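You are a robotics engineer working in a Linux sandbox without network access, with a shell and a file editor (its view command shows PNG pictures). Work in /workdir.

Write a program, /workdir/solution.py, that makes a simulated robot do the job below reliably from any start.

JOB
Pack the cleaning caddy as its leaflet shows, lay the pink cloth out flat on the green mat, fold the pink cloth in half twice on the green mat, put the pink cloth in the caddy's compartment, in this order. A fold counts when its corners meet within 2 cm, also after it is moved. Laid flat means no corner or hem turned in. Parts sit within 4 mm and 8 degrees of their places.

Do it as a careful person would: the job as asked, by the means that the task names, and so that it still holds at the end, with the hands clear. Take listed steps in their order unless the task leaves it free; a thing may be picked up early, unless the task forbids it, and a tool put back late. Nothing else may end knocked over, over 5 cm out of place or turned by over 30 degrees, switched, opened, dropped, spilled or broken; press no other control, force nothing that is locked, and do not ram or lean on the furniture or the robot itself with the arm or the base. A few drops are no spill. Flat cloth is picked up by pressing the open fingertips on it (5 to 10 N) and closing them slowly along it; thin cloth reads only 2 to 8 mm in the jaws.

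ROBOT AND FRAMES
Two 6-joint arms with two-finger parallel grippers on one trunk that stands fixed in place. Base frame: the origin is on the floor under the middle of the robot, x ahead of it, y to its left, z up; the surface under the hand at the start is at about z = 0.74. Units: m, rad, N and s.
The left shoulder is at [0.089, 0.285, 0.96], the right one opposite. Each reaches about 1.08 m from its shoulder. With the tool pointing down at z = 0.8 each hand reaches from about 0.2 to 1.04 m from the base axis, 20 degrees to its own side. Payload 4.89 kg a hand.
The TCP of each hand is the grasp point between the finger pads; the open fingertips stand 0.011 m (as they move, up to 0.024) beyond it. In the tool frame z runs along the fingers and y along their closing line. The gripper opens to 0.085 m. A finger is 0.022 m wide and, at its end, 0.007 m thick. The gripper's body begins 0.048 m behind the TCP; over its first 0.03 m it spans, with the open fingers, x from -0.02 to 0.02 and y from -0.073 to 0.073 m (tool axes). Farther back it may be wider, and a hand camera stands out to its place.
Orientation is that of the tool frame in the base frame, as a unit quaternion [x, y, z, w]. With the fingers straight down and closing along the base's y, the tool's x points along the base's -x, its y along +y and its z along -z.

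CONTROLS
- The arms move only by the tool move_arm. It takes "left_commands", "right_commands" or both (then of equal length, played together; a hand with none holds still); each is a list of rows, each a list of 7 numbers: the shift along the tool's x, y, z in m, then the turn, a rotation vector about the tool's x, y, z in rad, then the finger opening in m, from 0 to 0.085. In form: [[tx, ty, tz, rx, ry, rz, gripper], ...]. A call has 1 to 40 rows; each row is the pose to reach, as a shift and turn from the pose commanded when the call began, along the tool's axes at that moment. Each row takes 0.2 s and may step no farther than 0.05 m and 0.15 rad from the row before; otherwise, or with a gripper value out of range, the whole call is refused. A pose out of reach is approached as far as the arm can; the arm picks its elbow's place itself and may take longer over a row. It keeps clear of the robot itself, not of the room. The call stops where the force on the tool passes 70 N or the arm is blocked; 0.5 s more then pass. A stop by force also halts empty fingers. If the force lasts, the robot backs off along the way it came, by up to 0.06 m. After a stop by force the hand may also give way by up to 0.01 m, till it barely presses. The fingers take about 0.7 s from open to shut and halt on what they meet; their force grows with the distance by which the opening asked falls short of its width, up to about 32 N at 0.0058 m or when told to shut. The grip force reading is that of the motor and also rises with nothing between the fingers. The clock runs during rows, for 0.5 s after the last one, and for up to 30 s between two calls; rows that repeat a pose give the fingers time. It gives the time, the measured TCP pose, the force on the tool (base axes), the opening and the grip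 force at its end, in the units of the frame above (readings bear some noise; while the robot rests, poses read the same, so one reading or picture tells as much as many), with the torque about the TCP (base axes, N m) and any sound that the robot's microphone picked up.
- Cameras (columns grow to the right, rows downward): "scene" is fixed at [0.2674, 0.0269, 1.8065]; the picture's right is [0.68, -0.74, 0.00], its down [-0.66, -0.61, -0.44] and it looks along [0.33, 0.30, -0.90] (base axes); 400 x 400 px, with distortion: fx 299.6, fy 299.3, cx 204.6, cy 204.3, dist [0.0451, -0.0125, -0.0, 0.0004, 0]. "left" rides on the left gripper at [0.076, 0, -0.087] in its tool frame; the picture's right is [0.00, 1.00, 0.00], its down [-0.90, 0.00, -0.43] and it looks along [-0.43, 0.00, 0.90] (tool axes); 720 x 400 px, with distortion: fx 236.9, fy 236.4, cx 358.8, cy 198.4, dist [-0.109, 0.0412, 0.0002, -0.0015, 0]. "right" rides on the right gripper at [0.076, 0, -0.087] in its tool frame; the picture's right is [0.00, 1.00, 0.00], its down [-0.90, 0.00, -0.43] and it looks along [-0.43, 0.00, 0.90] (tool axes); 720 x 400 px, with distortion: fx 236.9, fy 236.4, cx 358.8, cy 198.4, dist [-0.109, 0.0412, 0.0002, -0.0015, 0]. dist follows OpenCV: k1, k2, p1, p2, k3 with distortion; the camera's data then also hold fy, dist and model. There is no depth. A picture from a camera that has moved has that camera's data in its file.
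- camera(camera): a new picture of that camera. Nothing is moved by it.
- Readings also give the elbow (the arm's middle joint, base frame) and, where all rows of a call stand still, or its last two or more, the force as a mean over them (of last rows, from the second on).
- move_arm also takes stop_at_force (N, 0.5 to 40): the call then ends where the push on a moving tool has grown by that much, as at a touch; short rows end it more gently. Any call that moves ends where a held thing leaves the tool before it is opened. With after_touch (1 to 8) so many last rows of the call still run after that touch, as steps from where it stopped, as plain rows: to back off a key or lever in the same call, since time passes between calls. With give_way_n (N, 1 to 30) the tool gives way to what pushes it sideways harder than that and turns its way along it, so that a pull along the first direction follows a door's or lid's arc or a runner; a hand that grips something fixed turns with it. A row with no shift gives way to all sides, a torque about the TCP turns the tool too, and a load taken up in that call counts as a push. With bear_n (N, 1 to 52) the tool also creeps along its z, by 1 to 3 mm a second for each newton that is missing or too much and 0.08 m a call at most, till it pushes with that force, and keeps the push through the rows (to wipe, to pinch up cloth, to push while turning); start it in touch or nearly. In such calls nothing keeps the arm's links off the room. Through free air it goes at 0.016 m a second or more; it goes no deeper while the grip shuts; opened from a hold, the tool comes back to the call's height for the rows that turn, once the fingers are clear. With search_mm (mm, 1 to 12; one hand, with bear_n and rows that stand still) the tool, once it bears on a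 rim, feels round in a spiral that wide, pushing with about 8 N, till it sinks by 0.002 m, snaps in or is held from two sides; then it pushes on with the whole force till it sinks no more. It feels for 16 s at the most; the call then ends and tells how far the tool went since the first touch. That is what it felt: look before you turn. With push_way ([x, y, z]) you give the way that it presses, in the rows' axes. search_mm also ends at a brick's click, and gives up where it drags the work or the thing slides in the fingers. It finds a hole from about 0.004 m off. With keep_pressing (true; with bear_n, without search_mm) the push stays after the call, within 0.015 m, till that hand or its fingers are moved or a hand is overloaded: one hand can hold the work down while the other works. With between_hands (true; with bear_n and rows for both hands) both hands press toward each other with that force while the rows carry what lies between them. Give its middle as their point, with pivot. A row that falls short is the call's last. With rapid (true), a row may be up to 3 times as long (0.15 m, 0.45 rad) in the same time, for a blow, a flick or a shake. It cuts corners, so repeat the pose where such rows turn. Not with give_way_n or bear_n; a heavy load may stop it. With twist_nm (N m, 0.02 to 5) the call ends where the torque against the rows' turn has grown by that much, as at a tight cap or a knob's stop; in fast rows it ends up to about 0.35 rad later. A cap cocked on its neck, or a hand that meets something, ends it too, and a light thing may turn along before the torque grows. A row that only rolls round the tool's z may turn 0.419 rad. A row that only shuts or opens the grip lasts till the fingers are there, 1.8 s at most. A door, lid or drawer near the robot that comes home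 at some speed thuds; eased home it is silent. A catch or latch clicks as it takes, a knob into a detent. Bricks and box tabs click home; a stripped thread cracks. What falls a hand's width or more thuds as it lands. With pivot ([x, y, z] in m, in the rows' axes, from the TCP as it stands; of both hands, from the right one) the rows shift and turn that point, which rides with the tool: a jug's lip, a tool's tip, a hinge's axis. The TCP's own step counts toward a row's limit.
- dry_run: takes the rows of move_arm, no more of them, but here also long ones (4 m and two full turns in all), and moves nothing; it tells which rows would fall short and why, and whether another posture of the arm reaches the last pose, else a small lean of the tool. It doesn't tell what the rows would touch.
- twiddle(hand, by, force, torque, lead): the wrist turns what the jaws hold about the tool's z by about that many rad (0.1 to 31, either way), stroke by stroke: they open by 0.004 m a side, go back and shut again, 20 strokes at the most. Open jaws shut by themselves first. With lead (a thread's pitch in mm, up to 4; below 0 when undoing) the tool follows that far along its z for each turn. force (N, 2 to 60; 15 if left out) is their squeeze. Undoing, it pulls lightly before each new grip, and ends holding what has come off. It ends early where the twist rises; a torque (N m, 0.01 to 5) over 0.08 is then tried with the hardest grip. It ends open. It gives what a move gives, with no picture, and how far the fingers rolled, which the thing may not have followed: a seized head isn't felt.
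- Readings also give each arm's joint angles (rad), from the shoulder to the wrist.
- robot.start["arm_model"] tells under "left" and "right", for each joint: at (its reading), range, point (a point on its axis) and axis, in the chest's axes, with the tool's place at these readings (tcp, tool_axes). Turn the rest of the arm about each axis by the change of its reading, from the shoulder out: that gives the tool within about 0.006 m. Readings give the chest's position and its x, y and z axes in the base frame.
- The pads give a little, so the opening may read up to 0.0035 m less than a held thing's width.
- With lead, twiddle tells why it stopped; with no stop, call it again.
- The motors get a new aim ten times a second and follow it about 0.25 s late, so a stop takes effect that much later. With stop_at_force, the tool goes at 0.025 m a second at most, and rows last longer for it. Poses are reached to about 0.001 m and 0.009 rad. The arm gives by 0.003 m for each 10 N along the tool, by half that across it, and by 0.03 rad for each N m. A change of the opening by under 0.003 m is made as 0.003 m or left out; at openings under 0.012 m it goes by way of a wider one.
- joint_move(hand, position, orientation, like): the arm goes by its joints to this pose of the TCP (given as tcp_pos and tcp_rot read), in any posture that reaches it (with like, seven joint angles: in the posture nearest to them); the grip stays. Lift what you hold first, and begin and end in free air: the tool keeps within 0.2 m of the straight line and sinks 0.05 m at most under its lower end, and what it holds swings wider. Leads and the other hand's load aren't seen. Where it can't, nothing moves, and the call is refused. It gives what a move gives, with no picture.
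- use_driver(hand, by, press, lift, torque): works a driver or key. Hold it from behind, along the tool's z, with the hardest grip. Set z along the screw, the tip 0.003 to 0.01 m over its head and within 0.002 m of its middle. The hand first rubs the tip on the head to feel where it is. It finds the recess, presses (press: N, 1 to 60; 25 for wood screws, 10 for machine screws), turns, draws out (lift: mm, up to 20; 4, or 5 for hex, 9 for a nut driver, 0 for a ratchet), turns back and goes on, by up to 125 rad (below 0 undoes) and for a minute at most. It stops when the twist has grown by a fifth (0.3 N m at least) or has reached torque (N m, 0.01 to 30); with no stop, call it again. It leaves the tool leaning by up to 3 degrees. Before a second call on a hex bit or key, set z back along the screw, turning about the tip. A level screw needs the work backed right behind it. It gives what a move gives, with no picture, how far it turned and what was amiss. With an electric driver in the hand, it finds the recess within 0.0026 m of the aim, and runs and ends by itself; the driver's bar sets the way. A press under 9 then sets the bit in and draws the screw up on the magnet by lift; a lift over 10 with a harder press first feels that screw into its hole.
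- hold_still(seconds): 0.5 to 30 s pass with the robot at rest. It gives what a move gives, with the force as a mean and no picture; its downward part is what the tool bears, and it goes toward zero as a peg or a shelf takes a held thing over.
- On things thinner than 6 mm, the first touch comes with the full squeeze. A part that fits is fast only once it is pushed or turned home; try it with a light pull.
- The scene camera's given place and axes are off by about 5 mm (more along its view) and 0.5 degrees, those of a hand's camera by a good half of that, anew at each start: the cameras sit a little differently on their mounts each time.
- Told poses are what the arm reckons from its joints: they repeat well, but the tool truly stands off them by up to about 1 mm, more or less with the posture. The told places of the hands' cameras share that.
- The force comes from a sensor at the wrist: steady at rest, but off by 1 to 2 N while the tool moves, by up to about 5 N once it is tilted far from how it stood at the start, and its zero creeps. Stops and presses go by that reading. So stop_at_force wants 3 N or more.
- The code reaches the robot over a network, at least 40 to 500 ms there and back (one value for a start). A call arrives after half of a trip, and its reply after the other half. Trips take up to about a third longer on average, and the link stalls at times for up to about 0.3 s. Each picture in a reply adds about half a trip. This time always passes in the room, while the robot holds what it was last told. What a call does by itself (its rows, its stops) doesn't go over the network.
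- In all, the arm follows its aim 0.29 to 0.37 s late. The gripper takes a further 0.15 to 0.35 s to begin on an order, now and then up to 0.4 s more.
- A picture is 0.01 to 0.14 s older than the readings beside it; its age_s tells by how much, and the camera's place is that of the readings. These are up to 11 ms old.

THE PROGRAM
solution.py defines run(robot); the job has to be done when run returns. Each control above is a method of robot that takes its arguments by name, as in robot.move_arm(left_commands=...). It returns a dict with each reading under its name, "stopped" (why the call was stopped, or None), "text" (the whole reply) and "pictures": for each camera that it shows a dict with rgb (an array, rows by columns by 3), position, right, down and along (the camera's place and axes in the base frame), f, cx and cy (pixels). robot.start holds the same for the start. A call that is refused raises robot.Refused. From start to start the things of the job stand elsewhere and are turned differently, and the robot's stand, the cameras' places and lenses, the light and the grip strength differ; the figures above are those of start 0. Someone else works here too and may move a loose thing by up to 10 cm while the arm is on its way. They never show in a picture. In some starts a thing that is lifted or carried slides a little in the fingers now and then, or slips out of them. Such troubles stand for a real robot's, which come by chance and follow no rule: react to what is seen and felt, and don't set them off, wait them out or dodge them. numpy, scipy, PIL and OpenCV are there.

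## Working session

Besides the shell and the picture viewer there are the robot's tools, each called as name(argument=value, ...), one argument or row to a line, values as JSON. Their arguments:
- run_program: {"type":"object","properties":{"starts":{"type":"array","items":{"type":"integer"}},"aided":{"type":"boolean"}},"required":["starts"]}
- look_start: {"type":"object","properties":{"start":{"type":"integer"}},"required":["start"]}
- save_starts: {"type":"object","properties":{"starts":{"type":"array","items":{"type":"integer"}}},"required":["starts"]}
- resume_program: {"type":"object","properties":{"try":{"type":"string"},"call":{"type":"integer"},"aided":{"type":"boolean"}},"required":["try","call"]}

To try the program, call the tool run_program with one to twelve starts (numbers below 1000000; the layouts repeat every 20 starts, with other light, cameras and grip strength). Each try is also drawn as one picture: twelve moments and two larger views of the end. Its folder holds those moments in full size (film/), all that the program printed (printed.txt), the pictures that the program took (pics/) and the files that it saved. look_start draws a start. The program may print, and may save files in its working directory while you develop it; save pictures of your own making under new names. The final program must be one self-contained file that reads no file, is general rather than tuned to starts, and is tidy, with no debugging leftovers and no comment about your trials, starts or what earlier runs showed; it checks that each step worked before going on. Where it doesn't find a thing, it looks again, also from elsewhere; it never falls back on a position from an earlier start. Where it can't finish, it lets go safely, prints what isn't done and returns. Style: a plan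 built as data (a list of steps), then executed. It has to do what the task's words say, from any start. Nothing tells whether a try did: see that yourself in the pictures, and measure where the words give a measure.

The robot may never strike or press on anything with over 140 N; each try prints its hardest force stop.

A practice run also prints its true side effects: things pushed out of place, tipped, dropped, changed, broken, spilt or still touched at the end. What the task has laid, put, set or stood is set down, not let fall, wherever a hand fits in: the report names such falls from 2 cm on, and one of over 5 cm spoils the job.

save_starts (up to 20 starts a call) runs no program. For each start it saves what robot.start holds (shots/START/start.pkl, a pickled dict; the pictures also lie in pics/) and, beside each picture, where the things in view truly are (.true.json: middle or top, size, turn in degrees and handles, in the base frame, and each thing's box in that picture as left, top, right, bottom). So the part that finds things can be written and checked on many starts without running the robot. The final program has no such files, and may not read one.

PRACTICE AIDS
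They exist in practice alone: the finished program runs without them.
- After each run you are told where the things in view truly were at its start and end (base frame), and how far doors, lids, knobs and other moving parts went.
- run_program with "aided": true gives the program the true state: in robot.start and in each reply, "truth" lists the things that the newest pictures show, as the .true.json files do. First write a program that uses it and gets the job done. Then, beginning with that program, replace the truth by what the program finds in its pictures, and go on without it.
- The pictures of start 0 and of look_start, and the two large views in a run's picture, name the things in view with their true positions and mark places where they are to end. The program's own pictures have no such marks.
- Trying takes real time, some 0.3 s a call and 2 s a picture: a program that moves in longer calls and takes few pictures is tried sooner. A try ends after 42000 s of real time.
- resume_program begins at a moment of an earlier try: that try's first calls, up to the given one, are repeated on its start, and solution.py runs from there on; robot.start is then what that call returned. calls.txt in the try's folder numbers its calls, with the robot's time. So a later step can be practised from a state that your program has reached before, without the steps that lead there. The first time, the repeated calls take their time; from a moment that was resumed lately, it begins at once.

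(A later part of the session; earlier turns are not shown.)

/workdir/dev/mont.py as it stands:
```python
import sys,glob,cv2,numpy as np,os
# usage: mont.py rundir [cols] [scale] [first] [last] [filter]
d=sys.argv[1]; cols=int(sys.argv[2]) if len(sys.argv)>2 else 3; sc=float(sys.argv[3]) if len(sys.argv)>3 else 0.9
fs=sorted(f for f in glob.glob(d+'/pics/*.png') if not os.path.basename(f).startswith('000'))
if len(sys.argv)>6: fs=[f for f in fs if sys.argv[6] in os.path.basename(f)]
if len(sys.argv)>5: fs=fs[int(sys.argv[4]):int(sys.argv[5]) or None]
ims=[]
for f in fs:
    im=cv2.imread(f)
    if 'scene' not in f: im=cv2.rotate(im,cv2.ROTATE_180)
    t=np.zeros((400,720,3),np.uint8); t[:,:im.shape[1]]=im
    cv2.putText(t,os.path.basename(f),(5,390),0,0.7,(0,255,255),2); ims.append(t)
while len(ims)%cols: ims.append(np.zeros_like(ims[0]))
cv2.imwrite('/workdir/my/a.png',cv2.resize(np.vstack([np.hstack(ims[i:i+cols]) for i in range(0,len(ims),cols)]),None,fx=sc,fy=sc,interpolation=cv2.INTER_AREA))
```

View /workdir/my/a.png

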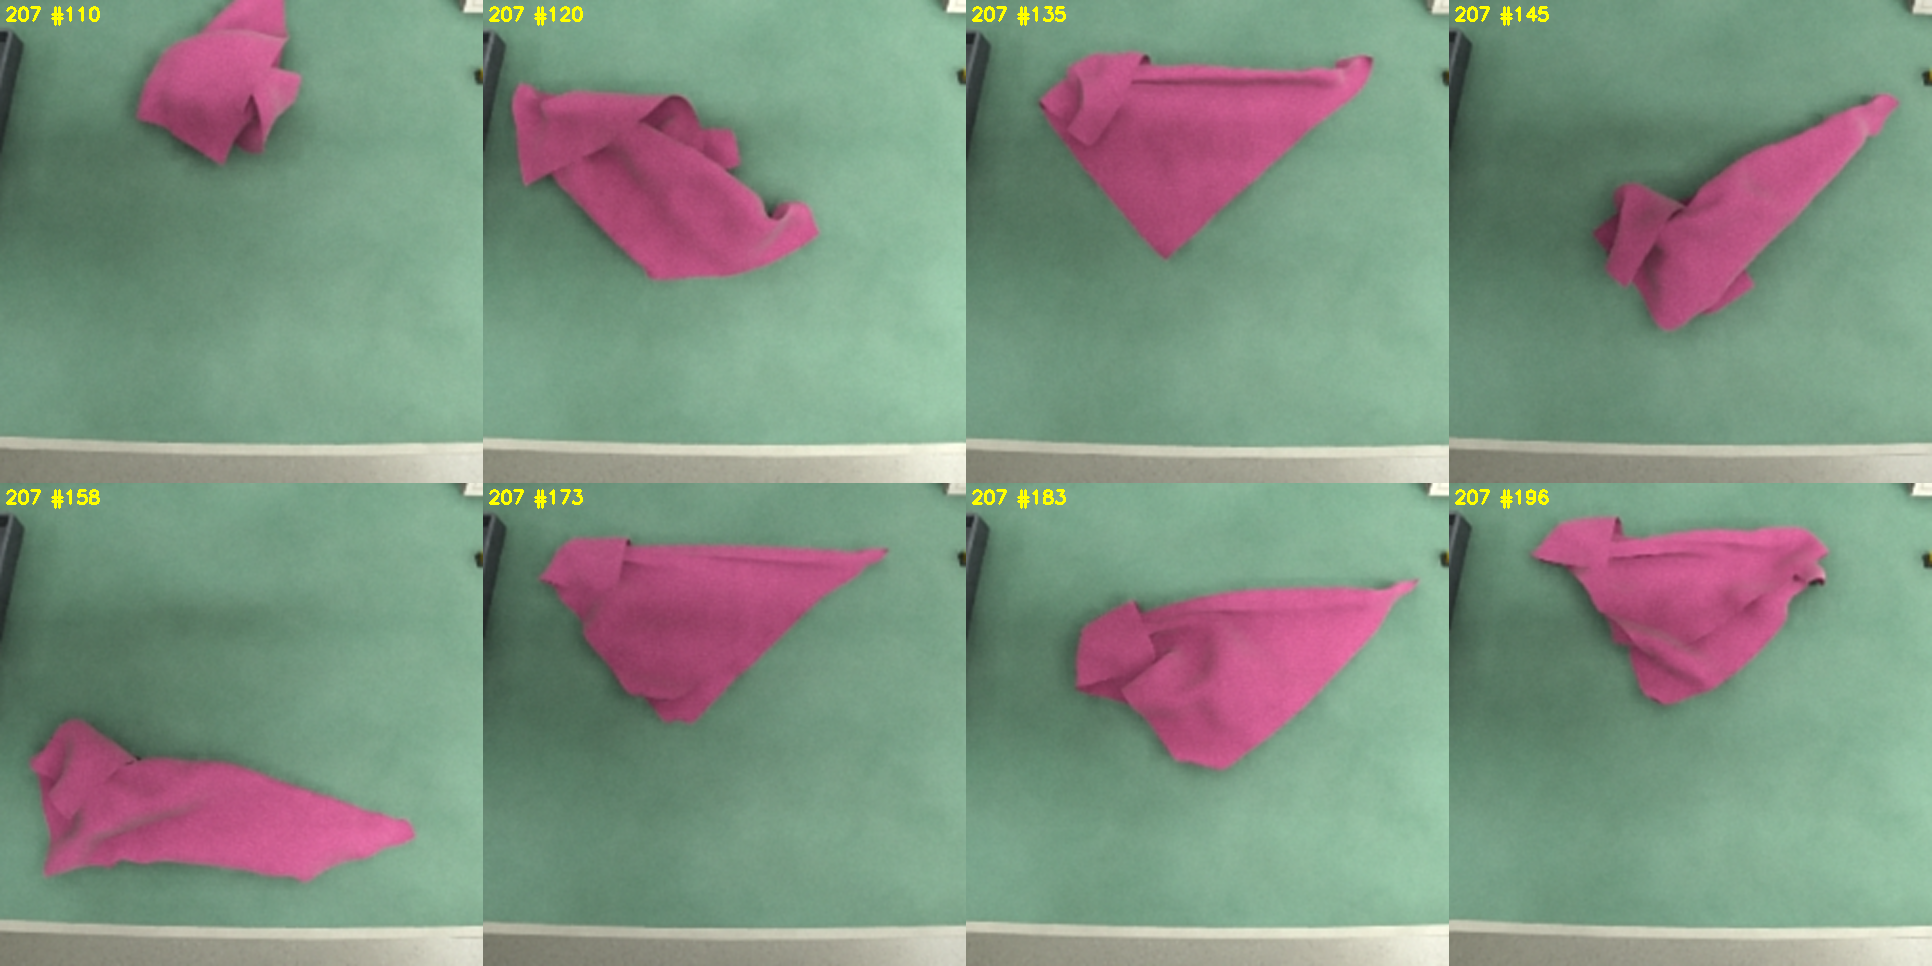

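```bash
cd /workdir; grep -n -A14 'pack swab' runs/021_start204/log.txt | head -24 | cut -c1-220; head -22 runs/021_start208/log.txt | cut -c1-200; grep -B6 -A6 'left the tool' runs/021_start201/log.txt | head -14 | cut -c1-260; ls runs/021_start208/pics | head; python3 dev/mont.py runs/021_start208 2 1.0 0 2
```

```text
51:== pack swab tube
52-#46 t=95.6 l[0.5515, 0.5057, 0.8818] F[-0.2, -0.6, -0.1] w0.0468  (11s)
53-#47 pic left
54-#48 t=97.1 l[0.5535, 0.5066, 0.8665] F[-0.8, -0.1, 0.2] w0.0468  (2s)
55-#49 t=99.8 l[0.5531, 0.5059, 0.8228] F[-0.4, -0.1, 0.4] w0.0468 stop_at_force=8  (4s)
56-#50 pic left
57-#51 t=101.5 l[0.5522, 0.5067, 0.8818] F[-0.3, 0.6, 0.2] w0.0468  (2s)
58-#52 t=103.8 l[0.5535, 0.506, 0.8817] F[-0.3, -0.1, 0.1] w0.0468  (3s)
59-#53 pic left
60-#54 t=105.3 l[0.5529, 0.507, 0.8663] F[-0.6, -0.2, 0.3] w0.0468  (2s)
61-#55 t=107.9 l[0.5522, 0.5061, 0.8224] F[-0.4, -0.2, 0.3] w0.0468 stop_at_force=8  (4s)
62-#56 pic left
63-#57 t=109.6 l[0.5536, 0.5072, 0.8819] F[-0.2, -0.8, -0.3] w0.0468  (2s)
64-#58 t=111.8 l[0.5537, 0.5067, 0.8826] F[-0.4, -1.0, 0.2] w0.0468  (3s)
65-#59 pic left
--
83:== pack swab tube
84-#76 t=136.2 l[0.5528, 0.5069, 0.8814] F[0.0, 0.1, -0.1] w0.0468  (4s)
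85-#77 pic left
86-#78 t=137.6 l[0.5532, 0.5052, 0.8671] F[-0.6, -0.3, 0.5] w0.0468  (2s)
87-#79 t=140.4 l[0.5523, 0.5056, 0.8231] F[-0.3, -0.6, 0.1] w0.0468 stop_at_force=8  (4s)
88-#80 pic left
89-#81 t=142.1 l[0.5529, 0.5068, 0.8812] F[-0.6, 0.3, -0.1] w0.0468  (3s)
90-#82 t=144.3 l[0.5523, 0.5058, 0.8823] F[0.1, 0.3, -0.2] w0.0468  (3s)
VARIANT 3
#1 t=2.3 l[0.4198, 0.3199, 1.0995] F[0.3, 0.6, 0.7] w0.0851 r[0.45, -0.2999, 1.0502] F[-0.2, -0.4, 0.1] w0.0851  (4s)
#2 pic left
#3 t=5.8 l[0.6126, 0.3962, 1.1004] F[0.2, -0.2, 0.3] w0.0851  (5s)
#4 pic left
#5 t=10.1 l[0.7639, 0.4826, 0.9008] F[1.0, 0.6, 0.6] w0.0851  (6s)
#6 pic left
#7 t=15.6 l[0.7428, 0.502, 0.9009] F[1.4, -1.1, -1.4] w0.0851  (8s)
#8 pic left
#9 t=19.6 l[0.683, 0.4833, 0.9192] F[0.1, -0.2, 0.2] w0.0851  (5s)
#10 pic left
#11 t=25.6 l[0.711, 0.4688, 0.9198] F[-0.4, 0.7, -0.1] w0.0851  (8s)
#12 t=28.7 l[0.7232, 0.4624, 0.92] F[-0.3, 0.7, 0.7] w0.0851  (5s)
#13 pic left
== pack alcohol bottle
TROUBLE no room to grip the alcohol bottle
== pack alcohol bottle
TROUBLE no room to grip the alcohol bottle
== pack alcohol bottle
TROUBLE no room to grip the alcohol bottle
== pack contact cleaner can
TROUBLE no room to grip the contact cleaner can
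#95 pic left
#96 t=198.6 l[0.7281, 0.1855, 0.8655] F[0.3, -0.4, -0.3] w0.0369  (3s)
#97 t=201.3 l[0.7285, 0.1863, 0.8227] F[0.4, -0.5, -0.5] w0.0369 stop_at_force=8  (5s)
#98 pic left
#99 t=204.1 l[0.7285, 0.1864, 0.823] F[0.2, -0.5, -0.5] w0.0228  (5s)
#100 t=205.6 l[0.7292, 0.1856, 0.8734] F[0.3, 0.1, -1.4] w0.0228  (4s)
#101 t=207.6 l[0.6853, 0.3473, 0.9621] F[0.1, -0.4, -0.4] w0.0156 STOP stopped in row 7 (left hand): the held thing left the tool; the commanded pose is now the measured one (7s)
TROUBLE stopped in row 7 (left hand): the held thing left the tool; the commanded pose is now the measured one
== pack solder tube
#102 t=210.7 l[0.5516, 0.3485, 1.1002] F[0.1, 0.0, 0.2] w0.0849  (10s)
#103 pic left
#104 t=213.4 l[0.5711, 0.1473, 1.0789] F[0.0, -0.3, 0.0] w0.0849  (6s)
#105 pic left
#106 t=217.7 l[0.6527, 0.3282, 1.0605] F[0.3, -0.7, -1.2] w0.0849  (9s)
000_left.json
000_left.png
000_right.json
000_right.png
000_scene.json
000_scene.png
002_left.json
002_left.png
005_left.json
005_left.png
```

View /workdir/my/a.png

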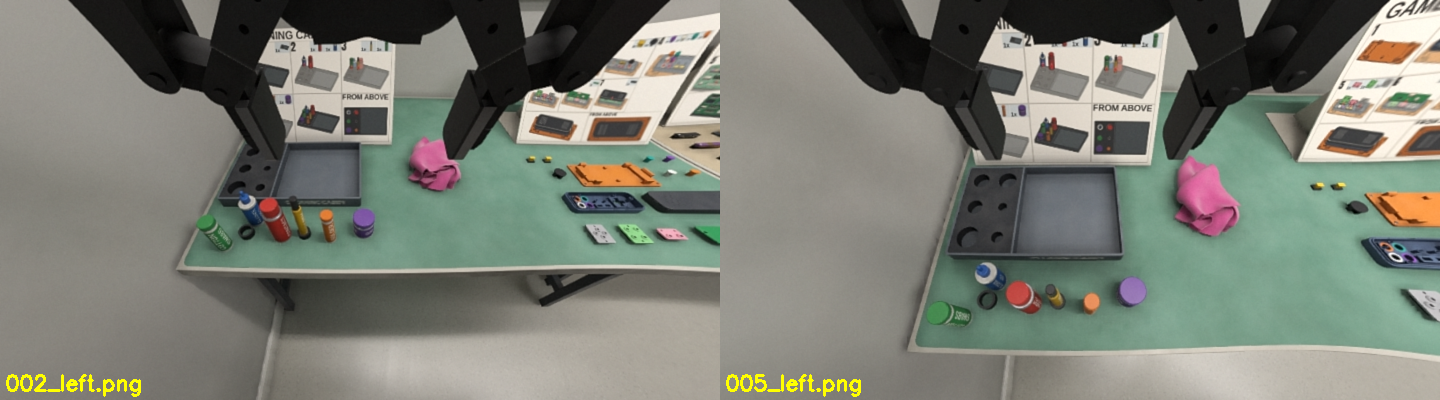

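```bash
cd /workdir; wc -l dev/*.py; cat dev/mk.sh; cat dev/a_core.py
```

```text
   289 dev/a_core.py
    95 dev/b_room.py
    62 dev/base.py
   134 dev/c_sight.py
    22 dev/camlib.py
   127 dev/d_items.py
    24 dev/e1.py
    90 dev/e2.py
    25 dev/e3.py
    21 dev/e4.py
    95 dev/e5.py
    72 dev/e_common.py
   103 dev/f_bench.py
   137 dev/g_pack.py
    78 dev/h_outline.py
   321 dev/i_cloth.py
   292 dev/i_cloth_v1.py
    95 dev/j_fold.py
    14 dev/mont.py
     9 dev/notes.py
     8 dev/off.py
    12 dev/r1.py
    15 dev/r2.py
     9 dev/r2b.py
     9 dev/snaps.py
    11 dev/t1.py
    40 dev/t10.py
    28 dev/t11.py
    22 dev/t12.py
    13 dev/t13.py
    12 dev/t14.py
    24 dev/t15.py
    20 dev/t16.py
    15 dev/t2.py
    17 dev/t3.py
    17 dev/t4.py
    25 dev/t5.py
    12 dev/t6.py
    17 dev/t7.py
    38 dev/t8.py
    29 dev/t9.py
     7 dev/truth.py
    70 dev/z_debug.py
    10 dev/zoom.py
  2585 total
#!/bin/bash
cd /workdir/dev; cat a_core.py b_room.py c_sight.py d_items.py f_bench.py g_pack.py "$@" > ../solution.py; python3 -m pyflakes ../solution.py 2>/dev/null || python3 -m py_compile ../solution.py
import itertools
from collections import namedtuple

import cv2
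import numpy as np
from scipy import ndimage
from scipy.optimize import least_squares
from scipy.spatial.transform import Rotation as Rot

MAT_Z = 0.74
OPEN = 0.085
HANDS = ('left', 'right')
SIDE = {'left': 1.0, 'right': -1.0}
OTHER = {'left': 'right', 'right': 'left'}
UP = np.array([0.0, 0.0, 1.0])
CAMERA = np.array([0.076, 0.0, -0.087])


class Trouble(Exception):
    """A step did not work out."""


class NoWay(Trouble):
    """A hand cannot get to where it should."""


# ---------------------------------------------------------------- geometry

def unit(v):
    v = np.asarray(v, float)
    return v / max(np.linalg.norm(v), 1e-9)


def heading(angle):
    return np.array([np.cos(angle), np.sin(angle)])


def angle_of(v):
    return float(np.arctan2(v[1], v[0]))


def wrap(angle):
    return (angle + np.pi) % (2 * np.pi) - np.pi


def cross2(a, b):
    return a[..., 0] * b[..., 1] - a[..., 1] * b[..., 0]


def at(xy, z):
    return np.array([xy[0], xy[1], z])


def down(yaw=0.0, pitch=0.0):
    """Fingers down, the camera on the side opposite to `yaw`; `pitch` swings the fingers toward `yaw`."""
    return Rot.from_euler('z', yaw) * Rot.from_euler('y', -pitch) * Rot.from_quat([0, 1, 0, 0])


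def yaw_of(turn):
    across = turn.apply([0, 1, 0])
    return float(np.arctan2(-across[0], across[1]))


def split_turn(start, end):
    """A turn as a swing about the vertical, which never passes the wrist's end stop, and a tipping of the tool."""
    yaws = yaw_of(start), yaw_of(end)
    tilts = [Rot.from_euler('z', -yaw) * turn for yaw, turn in zip(yaws, (start, end))]
    return yaws[0], tilts[0], yaws[1] - yaws[0], (tilts[0].inv() * tilts[1]).as_rotvec()


def tip_reach(opening):
    """How far the fingertips stand beyond the TCP."""
    return float(np.interp(opening, [0.0, 0.02, 0.04, 0.06, OPEN], [0.0243, 0.024, 0.0225, 0.019, 0.011]))


# ---------------------------------------------------------------- pictures

class Picture:
    """A camera picture with its projection."""

    def __init__(self, data):
        self.rgb = np.asarray(data['rgb'])
        self.position = np.array(data['position'], float)
        self.axes = Rot.from_matrix(np.array([data['right'], data['down'], data['along']], float).T).as_matrix()
        self.focal = np.array([data['f'], data.get('fy', data['f'])], float)
        self.centre = np.array([data['cx'], data['cy']], float)
        self.dist = np.array(data.get('dist', np.zeros(5)), float)

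    def project(self, points):
        """Pixels of base-frame points; points outside the lens's field land far off the picture."""
        q = (np.asarray(points, float) - self.position) @ self.axes
        depth = np.maximum(q[..., 2], 1e-6)
        x, y = np.clip(q[..., 0] / depth, -4, 4), np.clip(q[..., 1] / depth, -4, 4)
        k1, k2, p1, p2, k3 = self.dist
        r2 = x * x + y * y
        gain = np.maximum(1 + r2 * (k1 + r2 * (k2 + r2 * k3)), 0.5)
        return np.stack([x * gain + 2 * p1 * x * y + p2 * (r2 + 2 * x * x),
                         y * gain + p1 * (r2 + 2 * y * y) + 2 * p2 * x * y], -1) * self.focal + self.centre

    def rays(self, pixels):
        lens = np.array([[self.focal[0], 0, self.centre[0]], [0, self.focal[1], self.centre[1]], [0, 0, 1]])
        flat = cv2.undistortPointsIter(np.asarray(pixels, float).reshape(-1, 1, 2), lens, self.dist, None, None,
                                       (cv2.TERM_CRITERIA_COUNT, 30, 0)).reshape(-1, 2)
        return np.c_[flat, np.ones(len(flat))] @ self.axes.T

    def on_level(self, pixels, z):
        """Where the pixels' rays meet the level plane at height z."""
        rays = self.rays(pixels)
        return (self.position + rays * (z - self.position[2]) / np.minimum(rays[:, 2:], -1e-3))[:, :2]

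    def sample(self, layer, points, outside=0.0):
        """Values of a picture layer at base-frame points."""
        pixels = self.project(points).astype(np.float32)
        shape = pixels.shape[:-1]
        pixels = pixels.reshape(shape[0], -1, 2)
        values = cv2.remap(layer, pixels[..., 0], pixels[..., 1], cv2.INTER_LINEAR, borderValue=(outside,) * 3)
        return values.reshape(shape + layer.shape[2:])


class Grid:
    """A level raster of the bench: rows run along x, columns along y."""

    def __init__(self, middle, half, cell):
        self.cell = cell
        self.low = np.asarray(middle, float)[:2] - half
        counts = np.ceil(2 * np.broadcast_to(half, 2) / cell).astype(int) + 1
        self.xy = self.low + cell * np.stack(np.meshgrid(*map(np.arange, counts), indexing='ij'), -1)

    def points(self, z):
        return np.dstack([self.xy, np.full(self.xy.shape[:2], z)])

    def outline(self, mask):
        """The outline of the mask's largest patch, counter-clockwise, in metres."""
        contours, _ = cv2.findContours(mask.astype(np.uint8), cv2.RETR_EXTERNAL, cv2.CHAIN_APPROX_NONE)
        line = self.low + self.cell * max(contours, key=cv2.contourArea)[:, 0, ::-1]
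        return line if cross2(line, np.roll(line, -1, 0)).sum() > 0 else line[::-1]

    def value(self, layer, xy):
        index = np.moveaxis((np.asarray(xy) - self.low) / self.cell, -1, 0)
        return ndimage.map_coordinates(np.asarray(layer, np.float32), index.reshape(2, -1), order=1).reshape(index.shape[1:])


# ---------------------------------------------------------------- arms

class Arm:
    """Kinematics of one arm, for many poses at once."""

    def __init__(self, model, chest, chest_axes):
        to_base = np.array(chest_axes, float).T
        self.moving = [i for i, axis in enumerate(model['axis']) if np.any(axis)]
        self.zero = np.array(model['at'])[self.moving]
        self.limits = np.array(model['range'])[self.moving]
        self.points = np.array(model['point'])[self.moving] @ to_base.T + chest
        self.axes = np.array([unit(model['axis'][i]) for i in self.moving]) @ to_base.T
        self.tcp = to_base @ model['tcp'] + chest
        self.tool = Rot.from_matrix(to_base @ np.array(model['tool_axes']).T).as_matrix()

    def forward(self, angles):
        """Joint points, joint axes, TCP and tool axes for each row of joint angles."""
        turn, shift = np.tile(np.eye(3), (len(angles), 1, 1)), np.zeros((len(angles), 3))
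        points, axes = [], []
        for point, axis, change in zip(self.points, self.axes, (angles - self.zero).T):
            points.append(turn @ point + shift)
            axes.append(turn @ axis)
            turn = turn @ Rot.from_rotvec(change[:, None] * axis).as_matrix()
            shift = points[-1] - turn @ point
        return np.stack(points, 1), np.stack(axes, 1), turn @ self.tcp + shift, turn @ self.tool

    def solve(self, positions, turns):
        """Joint angles for TCP poses in the working posture, and whether each is reached with room to spare."""
        positions = np.atleast_2d(positions)
        turns = np.broadcast_to(turns.as_matrix(), (len(positions), 3, 3))
        angles = np.tile(self.zero, (len(positions), 1))
        for _ in range(30):
            points, axes, tcp, tool = self.forward(angles)
            miss = np.c_[positions - tcp, 0.3 * Rot.from_matrix(turns @ tool.transpose(0, 2, 1)).as_rotvec()]
            lever = np.dstack([np.cross(axes, tcp[:, None] - points), 0.3 * axes])
            step = np.linalg.solve(lever @ lever.transpose(0, 2, 1) + 1e-4 * np.eye(6), lever @ miss[..., None])[..., 0]
            angles = angles + step / np.maximum(1, np.abs(step).max(1, keepdims=True) / 0.35)
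        angles[:, 5] = wrap(angles[:, 5])
        spare = np.array([0.1, 0.1, 0.25, 0.1, 0.1, 0.12])
        inside = ((angles > self.limits[:, 0] + spare) & (angles < self.limits[:, 1] - spare)).all(1)
        return angles, inside & (np.linalg.norm(miss, axis=1) < 5e-4) & (np.sin(angles[:, 4]) > 0.3)

    def reaches(self, position, turn):
        return bool(self.solve(position, turn)[1].all())

    def link_balls(self, angles):
        """Balls (centres, radii) that cover the elbow, the forearm and the wrist."""
        points = self.forward(angles)[0]
        spans = [(2, 3, (0, 0.25, 0.5, 0.75), 0.055), (3, 4, (-0.16, 0.2, 0.6, 1.0), 0.046), (4, 5, (0.5, 1.0), 0.046)]
        centres = [points[:, a] + t * (points[:, b] - points[:, a]) for a, b, shares, _ in spans for t in shares]
        return np.stack(centres, 1), np.array([radius for _, _, shares, radius in spans for _ in shares])


def hand_balls(opening):
    """Balls (tool-frame centres, radii) that cover the gripper and its camera."""
    half, tip = opening / 2, tip_reach(opening)
    balls = [(0, 0, z, 0.04) for z in (-0.11, -0.14, -0.17, -0.2, -0.24)]
    balls += [(0, 0, -0.07, 0.026), (0.081, 0, -0.097, 0.019), (0.055, 0, -0.11, 0.01)]
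    balls += [(-0.043, 0, z, 0.019) for z in (-0.092, -0.112)]
    for s in (-1, 1):
        elbow = np.array([half + 0.019, tip - 0.051])
        shoulder = np.array([np.interp(opening, [0, 0.04, OPEN], [0.055, 0.063, 0.061]), tip - 0.097])
        balls += [(x, s * (half + 0.0055), tip - z, 0.007) for x in (-0.006, 0.006) for z in (0.007, 0.018, 0.03)]
        balls += [(x, s * y, z, 0.011) for x in (-0.006, 0.006) for y, z in np.linspace(elbow, shoulder, 4)]
        balls += [(0, s * 0.022, -0.075, 0.023), (0, s * (half / 2 + 0.012), tip - 0.06, 0.018)]
    balls = np.array(balls)
    return balls[:, :3], balls[:, 3]


class Rig:
    """The robot, moved by base-frame poses."""

    def __init__(self, robot):
        self.robot = robot
        self.reading = robot.start
        self.grip = {hand: OPEN for hand in HANDS}
        chest = np.array(self.reading['chest position'], float)
        self.arms = {hand: Arm(self.reading['arm_model'][hand], chest, self.reading['chest axes']) for hand in HANDS}

    def position(self, hand):
        return np.array(self.reading[hand + '_tcp_pos'], float)

    def turn(self, hand):
        return Rot.from_quat(self.reading[hand + '_tcp_rot'])

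    def width(self, hand):
        return self.reading[hand + '_grip_width']

    def force(self, hand):
        return np.array(self.reading[hand + '_contact_force'], float)

    def send(self, rows, **options):
        """Plays tool-frame rows ({hand: rows}) and tells why they stopped, if they did."""
        commands = {hand + '_commands': np.asarray(rows[hand], float).tolist() for hand in rows}
        self.reading = self.robot.move_arm(**commands, **options)
        for hand in rows:
            self.grip[hand] = float(rows[hand][-1][6])
        return self.reading['stopped']

    def trace(self, ways, step=0.045, spin=0.14):
        """Cuts way points ({hand: [(position, turn, opening), ...]}) into short steps, in time with each other.

        A turn or opening of None stays as it is. Each list begins with the hand's present pose.
        """
        poses = {hand: [(self.position(hand), self.turn(hand), self.grip[hand])] for hand in ways}
        for stage in zip(*ways.values()):
            legs, count = {}, 1
            for hand, (position, turn, opening) in zip(ways, stage):
                p, r, g = poses[hand][-1]
                yaw, tilt, swing, tip = split_turn(r, r if turn is None else turn)
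                legs[hand] = (p, np.asarray(position, float) - p, yaw, tilt, swing, tip, g if opening is None else opening)
                count = max(count, np.linalg.norm(legs[hand][1]) / step, (abs(swing) + np.linalg.norm(tip)) / spin)
            for hand, (p, shift, yaw, tilt, swing, tip, opening) in legs.items():
                poses[hand] += [(p + t * shift, Rot.from_euler('z', yaw + t * swing) * tilt * Rot.from_rotvec(t * tip), opening)
                                for t in np.linspace(0, 1, int(np.ceil(count)) + 1)[1:]]
        return poses

    def follow(self, ways, step=0.045, spin=0.14, rest=0, **options):
        """Leads the hands together through their way points. Returns the reason of a stop, or None."""
        poses = {hand: way + way[-1:] * rest for hand, way in self.trace(ways, step, spin).items()}
        first, total = 1, len(next(iter(poses.values())))
        while first < total:
            rows = {}
            for hand, way in poses.items():
                origin, back = way[first - 1][0], way[first - 1][1].inv()
                rows[hand] = np.array([[*back.apply(p - origin), *(back * r).as_rotvec(), g] for p, r, g in way[first:first + 40]])
            turned = np.max([np.linalg.norm(block[:, 3:6], axis=1) for block in rows.values()], axis=0)
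            count = int(np.argmax(turned > 2.6)) or len(turned)
            stopped = self.send({hand: block[:count] for hand, block in rows.items()}, **options)
            if stopped:
                return stopped
            first += count
        return None

    def go(self, hand, position, turn=None, opening=None, **options):
        return self.follow({hand: [(position, turn, opening)]}, **options)

    def fingers(self, hands, openings, **options):
        """Works the fingers through these openings, one a row, while the tools stand."""
        return self.send({hand: [[0, 0, 0, 0, 0, 0, opening] for opening in openings] for hand in hands}, **options)


def remount(picture, turn, shift):
    """Corrects a picture's pose by a small turn and shift in the camera's own axes."""
    picture.position = picture.position + picture.axes @ shift
    picture.axes = picture.axes @ turn.as_matrix()
```

```bash
cd /workdir; cat dev/b_room.py dev/h_outline.py
```

```text
# ---------------------------------------------------------------- the room

class Cylinder:
    """A round thing: the middle of its foot, its axis, radius and length."""

    def __init__(self, foot, axis, radius, length):
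        self.foot, self.axis, self.radius, self.length = np.asarray(foot, float), unit(axis), radius, length

    def distance(self, points):
        along = (points - self.foot) @ self.axis
        radial = np.linalg.norm(points - self.foot - along[..., None] * self.axis, axis=-1) - self.radius
        axial = np.abs(along - self.length / 2) - self.length / 2
        return np.hypot(np.maximum(radial, 0), np.maximum(axial, 0)) + np.minimum(np.maximum(radial, axial), 0)


class Caddy:
    """The caddy's place: its own x runs from the front to the back, its y toward the wells."""

    HALF = np.array([0.103, 0.165])
    RIM_Z, FOAM_Z, FLOOR_Z = MAT_Z + 0.03, MAT_Z + 0.03, MAT_Z + 0.005
    COMPARTMENT, COMPARTMENT_HALF = np.array([0.0, -0.062]), 0.099

    def __init__(self, middle, yaw):
        self.middle, self.yaw = np.asarray(middle, float), yaw

    def place(self, own):
        own = np.asarray(own, float)
        return self.middle + own[..., :1] * heading(self.yaw) + own[..., 1:2] * heading(self.yaw + np.pi / 2)

    def own(self, xy):
        return (xy[..., :2] - self.middle) @ np.array([heading(self.yaw), heading(self.yaw + np.pi / 2)]).T

    def distance(self, points):
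        outside = np.concatenate([np.abs(self.own(points)) - self.HALF, points[..., 2:] - self.RIM_Z], -1)
        return np.linalg.norm(np.maximum(outside, 0), axis=-1) + np.minimum(outside.max(-1), 0)


class Room:
    """What the arms have to keep clear of."""

    def __init__(self, wall_y, boards_x):
        self.wall_y, self.boards_x = wall_y, boards_x
        self.things = {}

    def clearance(self, centres, radii, skip=()):
        """The least gap between the balls of each pose and the room."""
        x, y, z = np.moveaxis(centres, -1, 0)
        gaps = [self.wall_y - 0.012 - y, z - MAT_Z + 0.004,
                np.maximum(0.95 * (self.boards_x - x) + 0.3 * (z - MAT_Z), z - MAT_Z - 0.28)]
        gaps += [thing.distance(centres) for name, thing in self.things.items() if name not in skip]
        return (np.min(gaps, axis=0) - radii).min(-1)


def body_balls(rig, hand, positions, turns, opening, load=None):
    """The balls of the hand, its load and its arm at these poses, and whether each pose is reached."""
    angles, reached = rig.arms[hand].solve(positions, turns)
    own, radii = hand_balls(opening)
    if load is not None:
        own, radii = np.r_[own, load[0]], np.r_[radii, load[1]]
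    centres = np.atleast_2d(positions)[:, None] + own @ np.swapaxes(turns.as_matrix(), -1, -2)
    links, link_radii = rig.arms[hand].link_balls(angles)
    return np.concatenate([centres, links], 1), np.r_[radii, link_radii + 0.015], reached


def room_for(rig, room, hand, positions, turns, opening, load=None, skip=()):
    """The clearance at each of these poses; a pose out of reach has none."""
    centres, radii, reached = body_balls(rig, hand, positions, turns, opening, load)
    return np.where(reached, room.clearance(centres, radii, skip), -1.0)


def travel(rig, room, hand, position, turn, opening=None, load=None, skip=()):
    """Takes the hand to a pose by the simplest clear way: straight, higher up, or farther from the wall."""
    here, position = rig.position(hand), np.asarray(position, float)
    width = rig.grip[hand] if opening is None else max(opening, rig.grip[hand])
    options = []
    for rise, aside in [(r, a) for a in (0, 0.08, 0.16, 0.25) for r in (0, 0.04, 0.09, 0.15)]:
        level, limit = max(here[2], position[2]) + rise, max(here[1], position[1]) - aside
        way = [(at(here, level), None), ((here[0], min(here[1], limit), level), None),
               ((position[0], min(position[1], limit), level), turn), (at(position, level), turn), (position, turn)]
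        way = [(p, r, opening) for i, (p, r) in enumerate(way)
               if i == 2 or np.linalg.norm(np.subtract(p, way[i - 1][0] if i else here)) > 1e-3]
        poses = rig.trace({hand: way}, step=0.02)[hand]
        gaps = room_for(rig, room, hand, np.array([p for p, _, _ in poses]), Rot.concatenate([r for _, r, _ in poses]),
                        width, load, skip)
        options.append((gaps[1:].min() - min(0.012, gaps[0] - 0.002, gaps[-1] - 0.002), way))
        if options[-1][0] >= 0:
            break
    margin, way = max(options, key=lambda option: option[0])
    if margin < -0.008:
        raise NoWay('no clear way for the %s hand' % hand)
    stopped = rig.follow({hand: way})
    if stopped:
        raise Trouble(stopped)


# ---------------------------------------------------------------- seeing the cloth

CLOTH = 0.294
CLOTH_PAINT = (332, 20, 0.25)
Tip = namedtuple('Tip', 'xy out angle')


def cloth_mask(view, points):
    red, green = view.colour[..., 0], view.colour[..., 1]
    near = cv2.dilate((view.paint(*CLOTH_PAINT) * view.clear > 0.5).astype(np.uint8), np.ones((5, 5)))
    return ndimage.binary_opening(view.sample((red - green) / (red + green) * near, points) > 0.12, iterations=2)


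class Outline:
    """The cloth's outline at some height, as points 2 mm apart, counter-clockwise."""

    def __init__(self, view, grid, mask, z):
        line = ndimage.gaussian_filter1d(grid.outline(mask), 1.5, axis=0, mode='wrap')
        line = np.r_[line, line[:1]]
        run = np.r_[0, np.cumsum(np.linalg.norm(np.diff(line, axis=0), axis=1))]
        self.line = np.stack([np.interp(np.arange(0, run[-1], 0.002), run, column) for column in line.T], 1)
        moments = cv2.moments((1000 * self.line).astype(np.float32))
        self.area = moments['m00'] / 1e6
        self.middle = np.array([moments['m10'], moments['m01']]) / moments['m00'] / 1000
        beyond = self.line + 0.008 * np.array([unit(p - self.middle) for p in self.line])
        self.whole = view.sample(view.clear, np.c_[beyond, np.full(len(beyond), z)][None]).min() > 0.5

    def tips(self):
        """The outline's convex bends, and points along its plain stretches: where each points, and what angle it encloses."""
        def step(count):
            return np.roll(self.line, -count, 0)

        def enclosed(ahead, behind):
            return np.arctan2(cross2(ahead, behind), (ahead * behind).sum(1)) % (2 * np.pi)

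        bend = enclosed(step(10) - self.line, step(-10) - self.line)
        ahead, behind = step(19) - step(3), step(-19) - step(-3)
        angle = enclosed(ahead, behind)
        peaks = (bend == ndimage.minimum_filter1d(bend, 17, mode='wrap')) & (bend < np.radians(152)) & (angle < np.radians(155))
        plain = ~ndimage.maximum_filter1d(peaks, 29, mode='wrap') & (np.arange(len(peaks)) % 12 == 0) & (angle < np.radians(195))
        return [Tip(self.line[i], heading(angle_of(ahead[i]) + angle[i] / 2 + np.pi), angle[i]) for i in np.flatnonzero(peaks | plain)]

    def frame(self):
        """The corners of the four-sided figure that fits the outline, and how far the two stray from each other."""
        corners = cv2.boxPoints(cv2.minAreaRect((1000 * self.line).astype(np.float32))).astype(float) / 1000
        if cross2(corners[1] - corners[0], corners[2] - corners[1]) < 0:
            corners = corners[::-1]
        for _ in range(2):
            borders = np.linspace(corners, np.roll(corners, -1, 0), 60)
            side = np.linalg.norm(self.line[:, None, None] - borders, axis=-1).min(1).argmin(1)
            if np.bincount(side, minlength=4).min() < 8:
                return corners, np.inf
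            lines = [cv2.fitLine((1000 * self.line[side == k][3:-3]).astype(np.float32), cv2.DIST_HUBER, 0, 0.01, 0.01).reshape(2, 2)
                     for k in range(4)]
            corners = np.array([p + d * cross2(q - p, e) / (cross2(d, e) + 1e-9)
                                for (d, p), (e, q) in zip(lines[-1:] + lines, lines)], float) / 1000
        borders = np.linspace(corners, np.roll(corners, -1, 0), 100).reshape(-1, 2)
        gaps = np.linalg.norm(self.line[:, None] - borders, axis=-1)
        return corners, max(gaps.min(0).max(), gaps.min(1).max())


def spot_cloth(view, z=MAT_Z + 0.003):
    grid = Grid(view.on_level(view.centre, z)[0], 0.42, 0.001)
    mask = cloth_mask(view, grid.points(z))
    if mask.sum() * grid.cell ** 2 < 0.005:
        return None
    return Outline(view, grid, mask, z)


def free_width(view, front, left):
    """Where the free stretch of mat that begins at `left` ends on the right."""
    grid = Grid((front + 0.19, left - 0.38), np.array([0.17, 0.18]), 0.002)
    points = grid.points(MAT_Z)
    free = (view.sample(view.paint(146, 28, 0.13), points) > 0.5) | ndimage.binary_dilation(cloth_mask(view, points), iterations=8)
    taken = ndimage.binary_opening(~free & (view.sample(view.clear, points) > 0.9), iterations=2).any(0)
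    return np.max(grid.xy[0, taken, 1], initial=grid.low[1])
```

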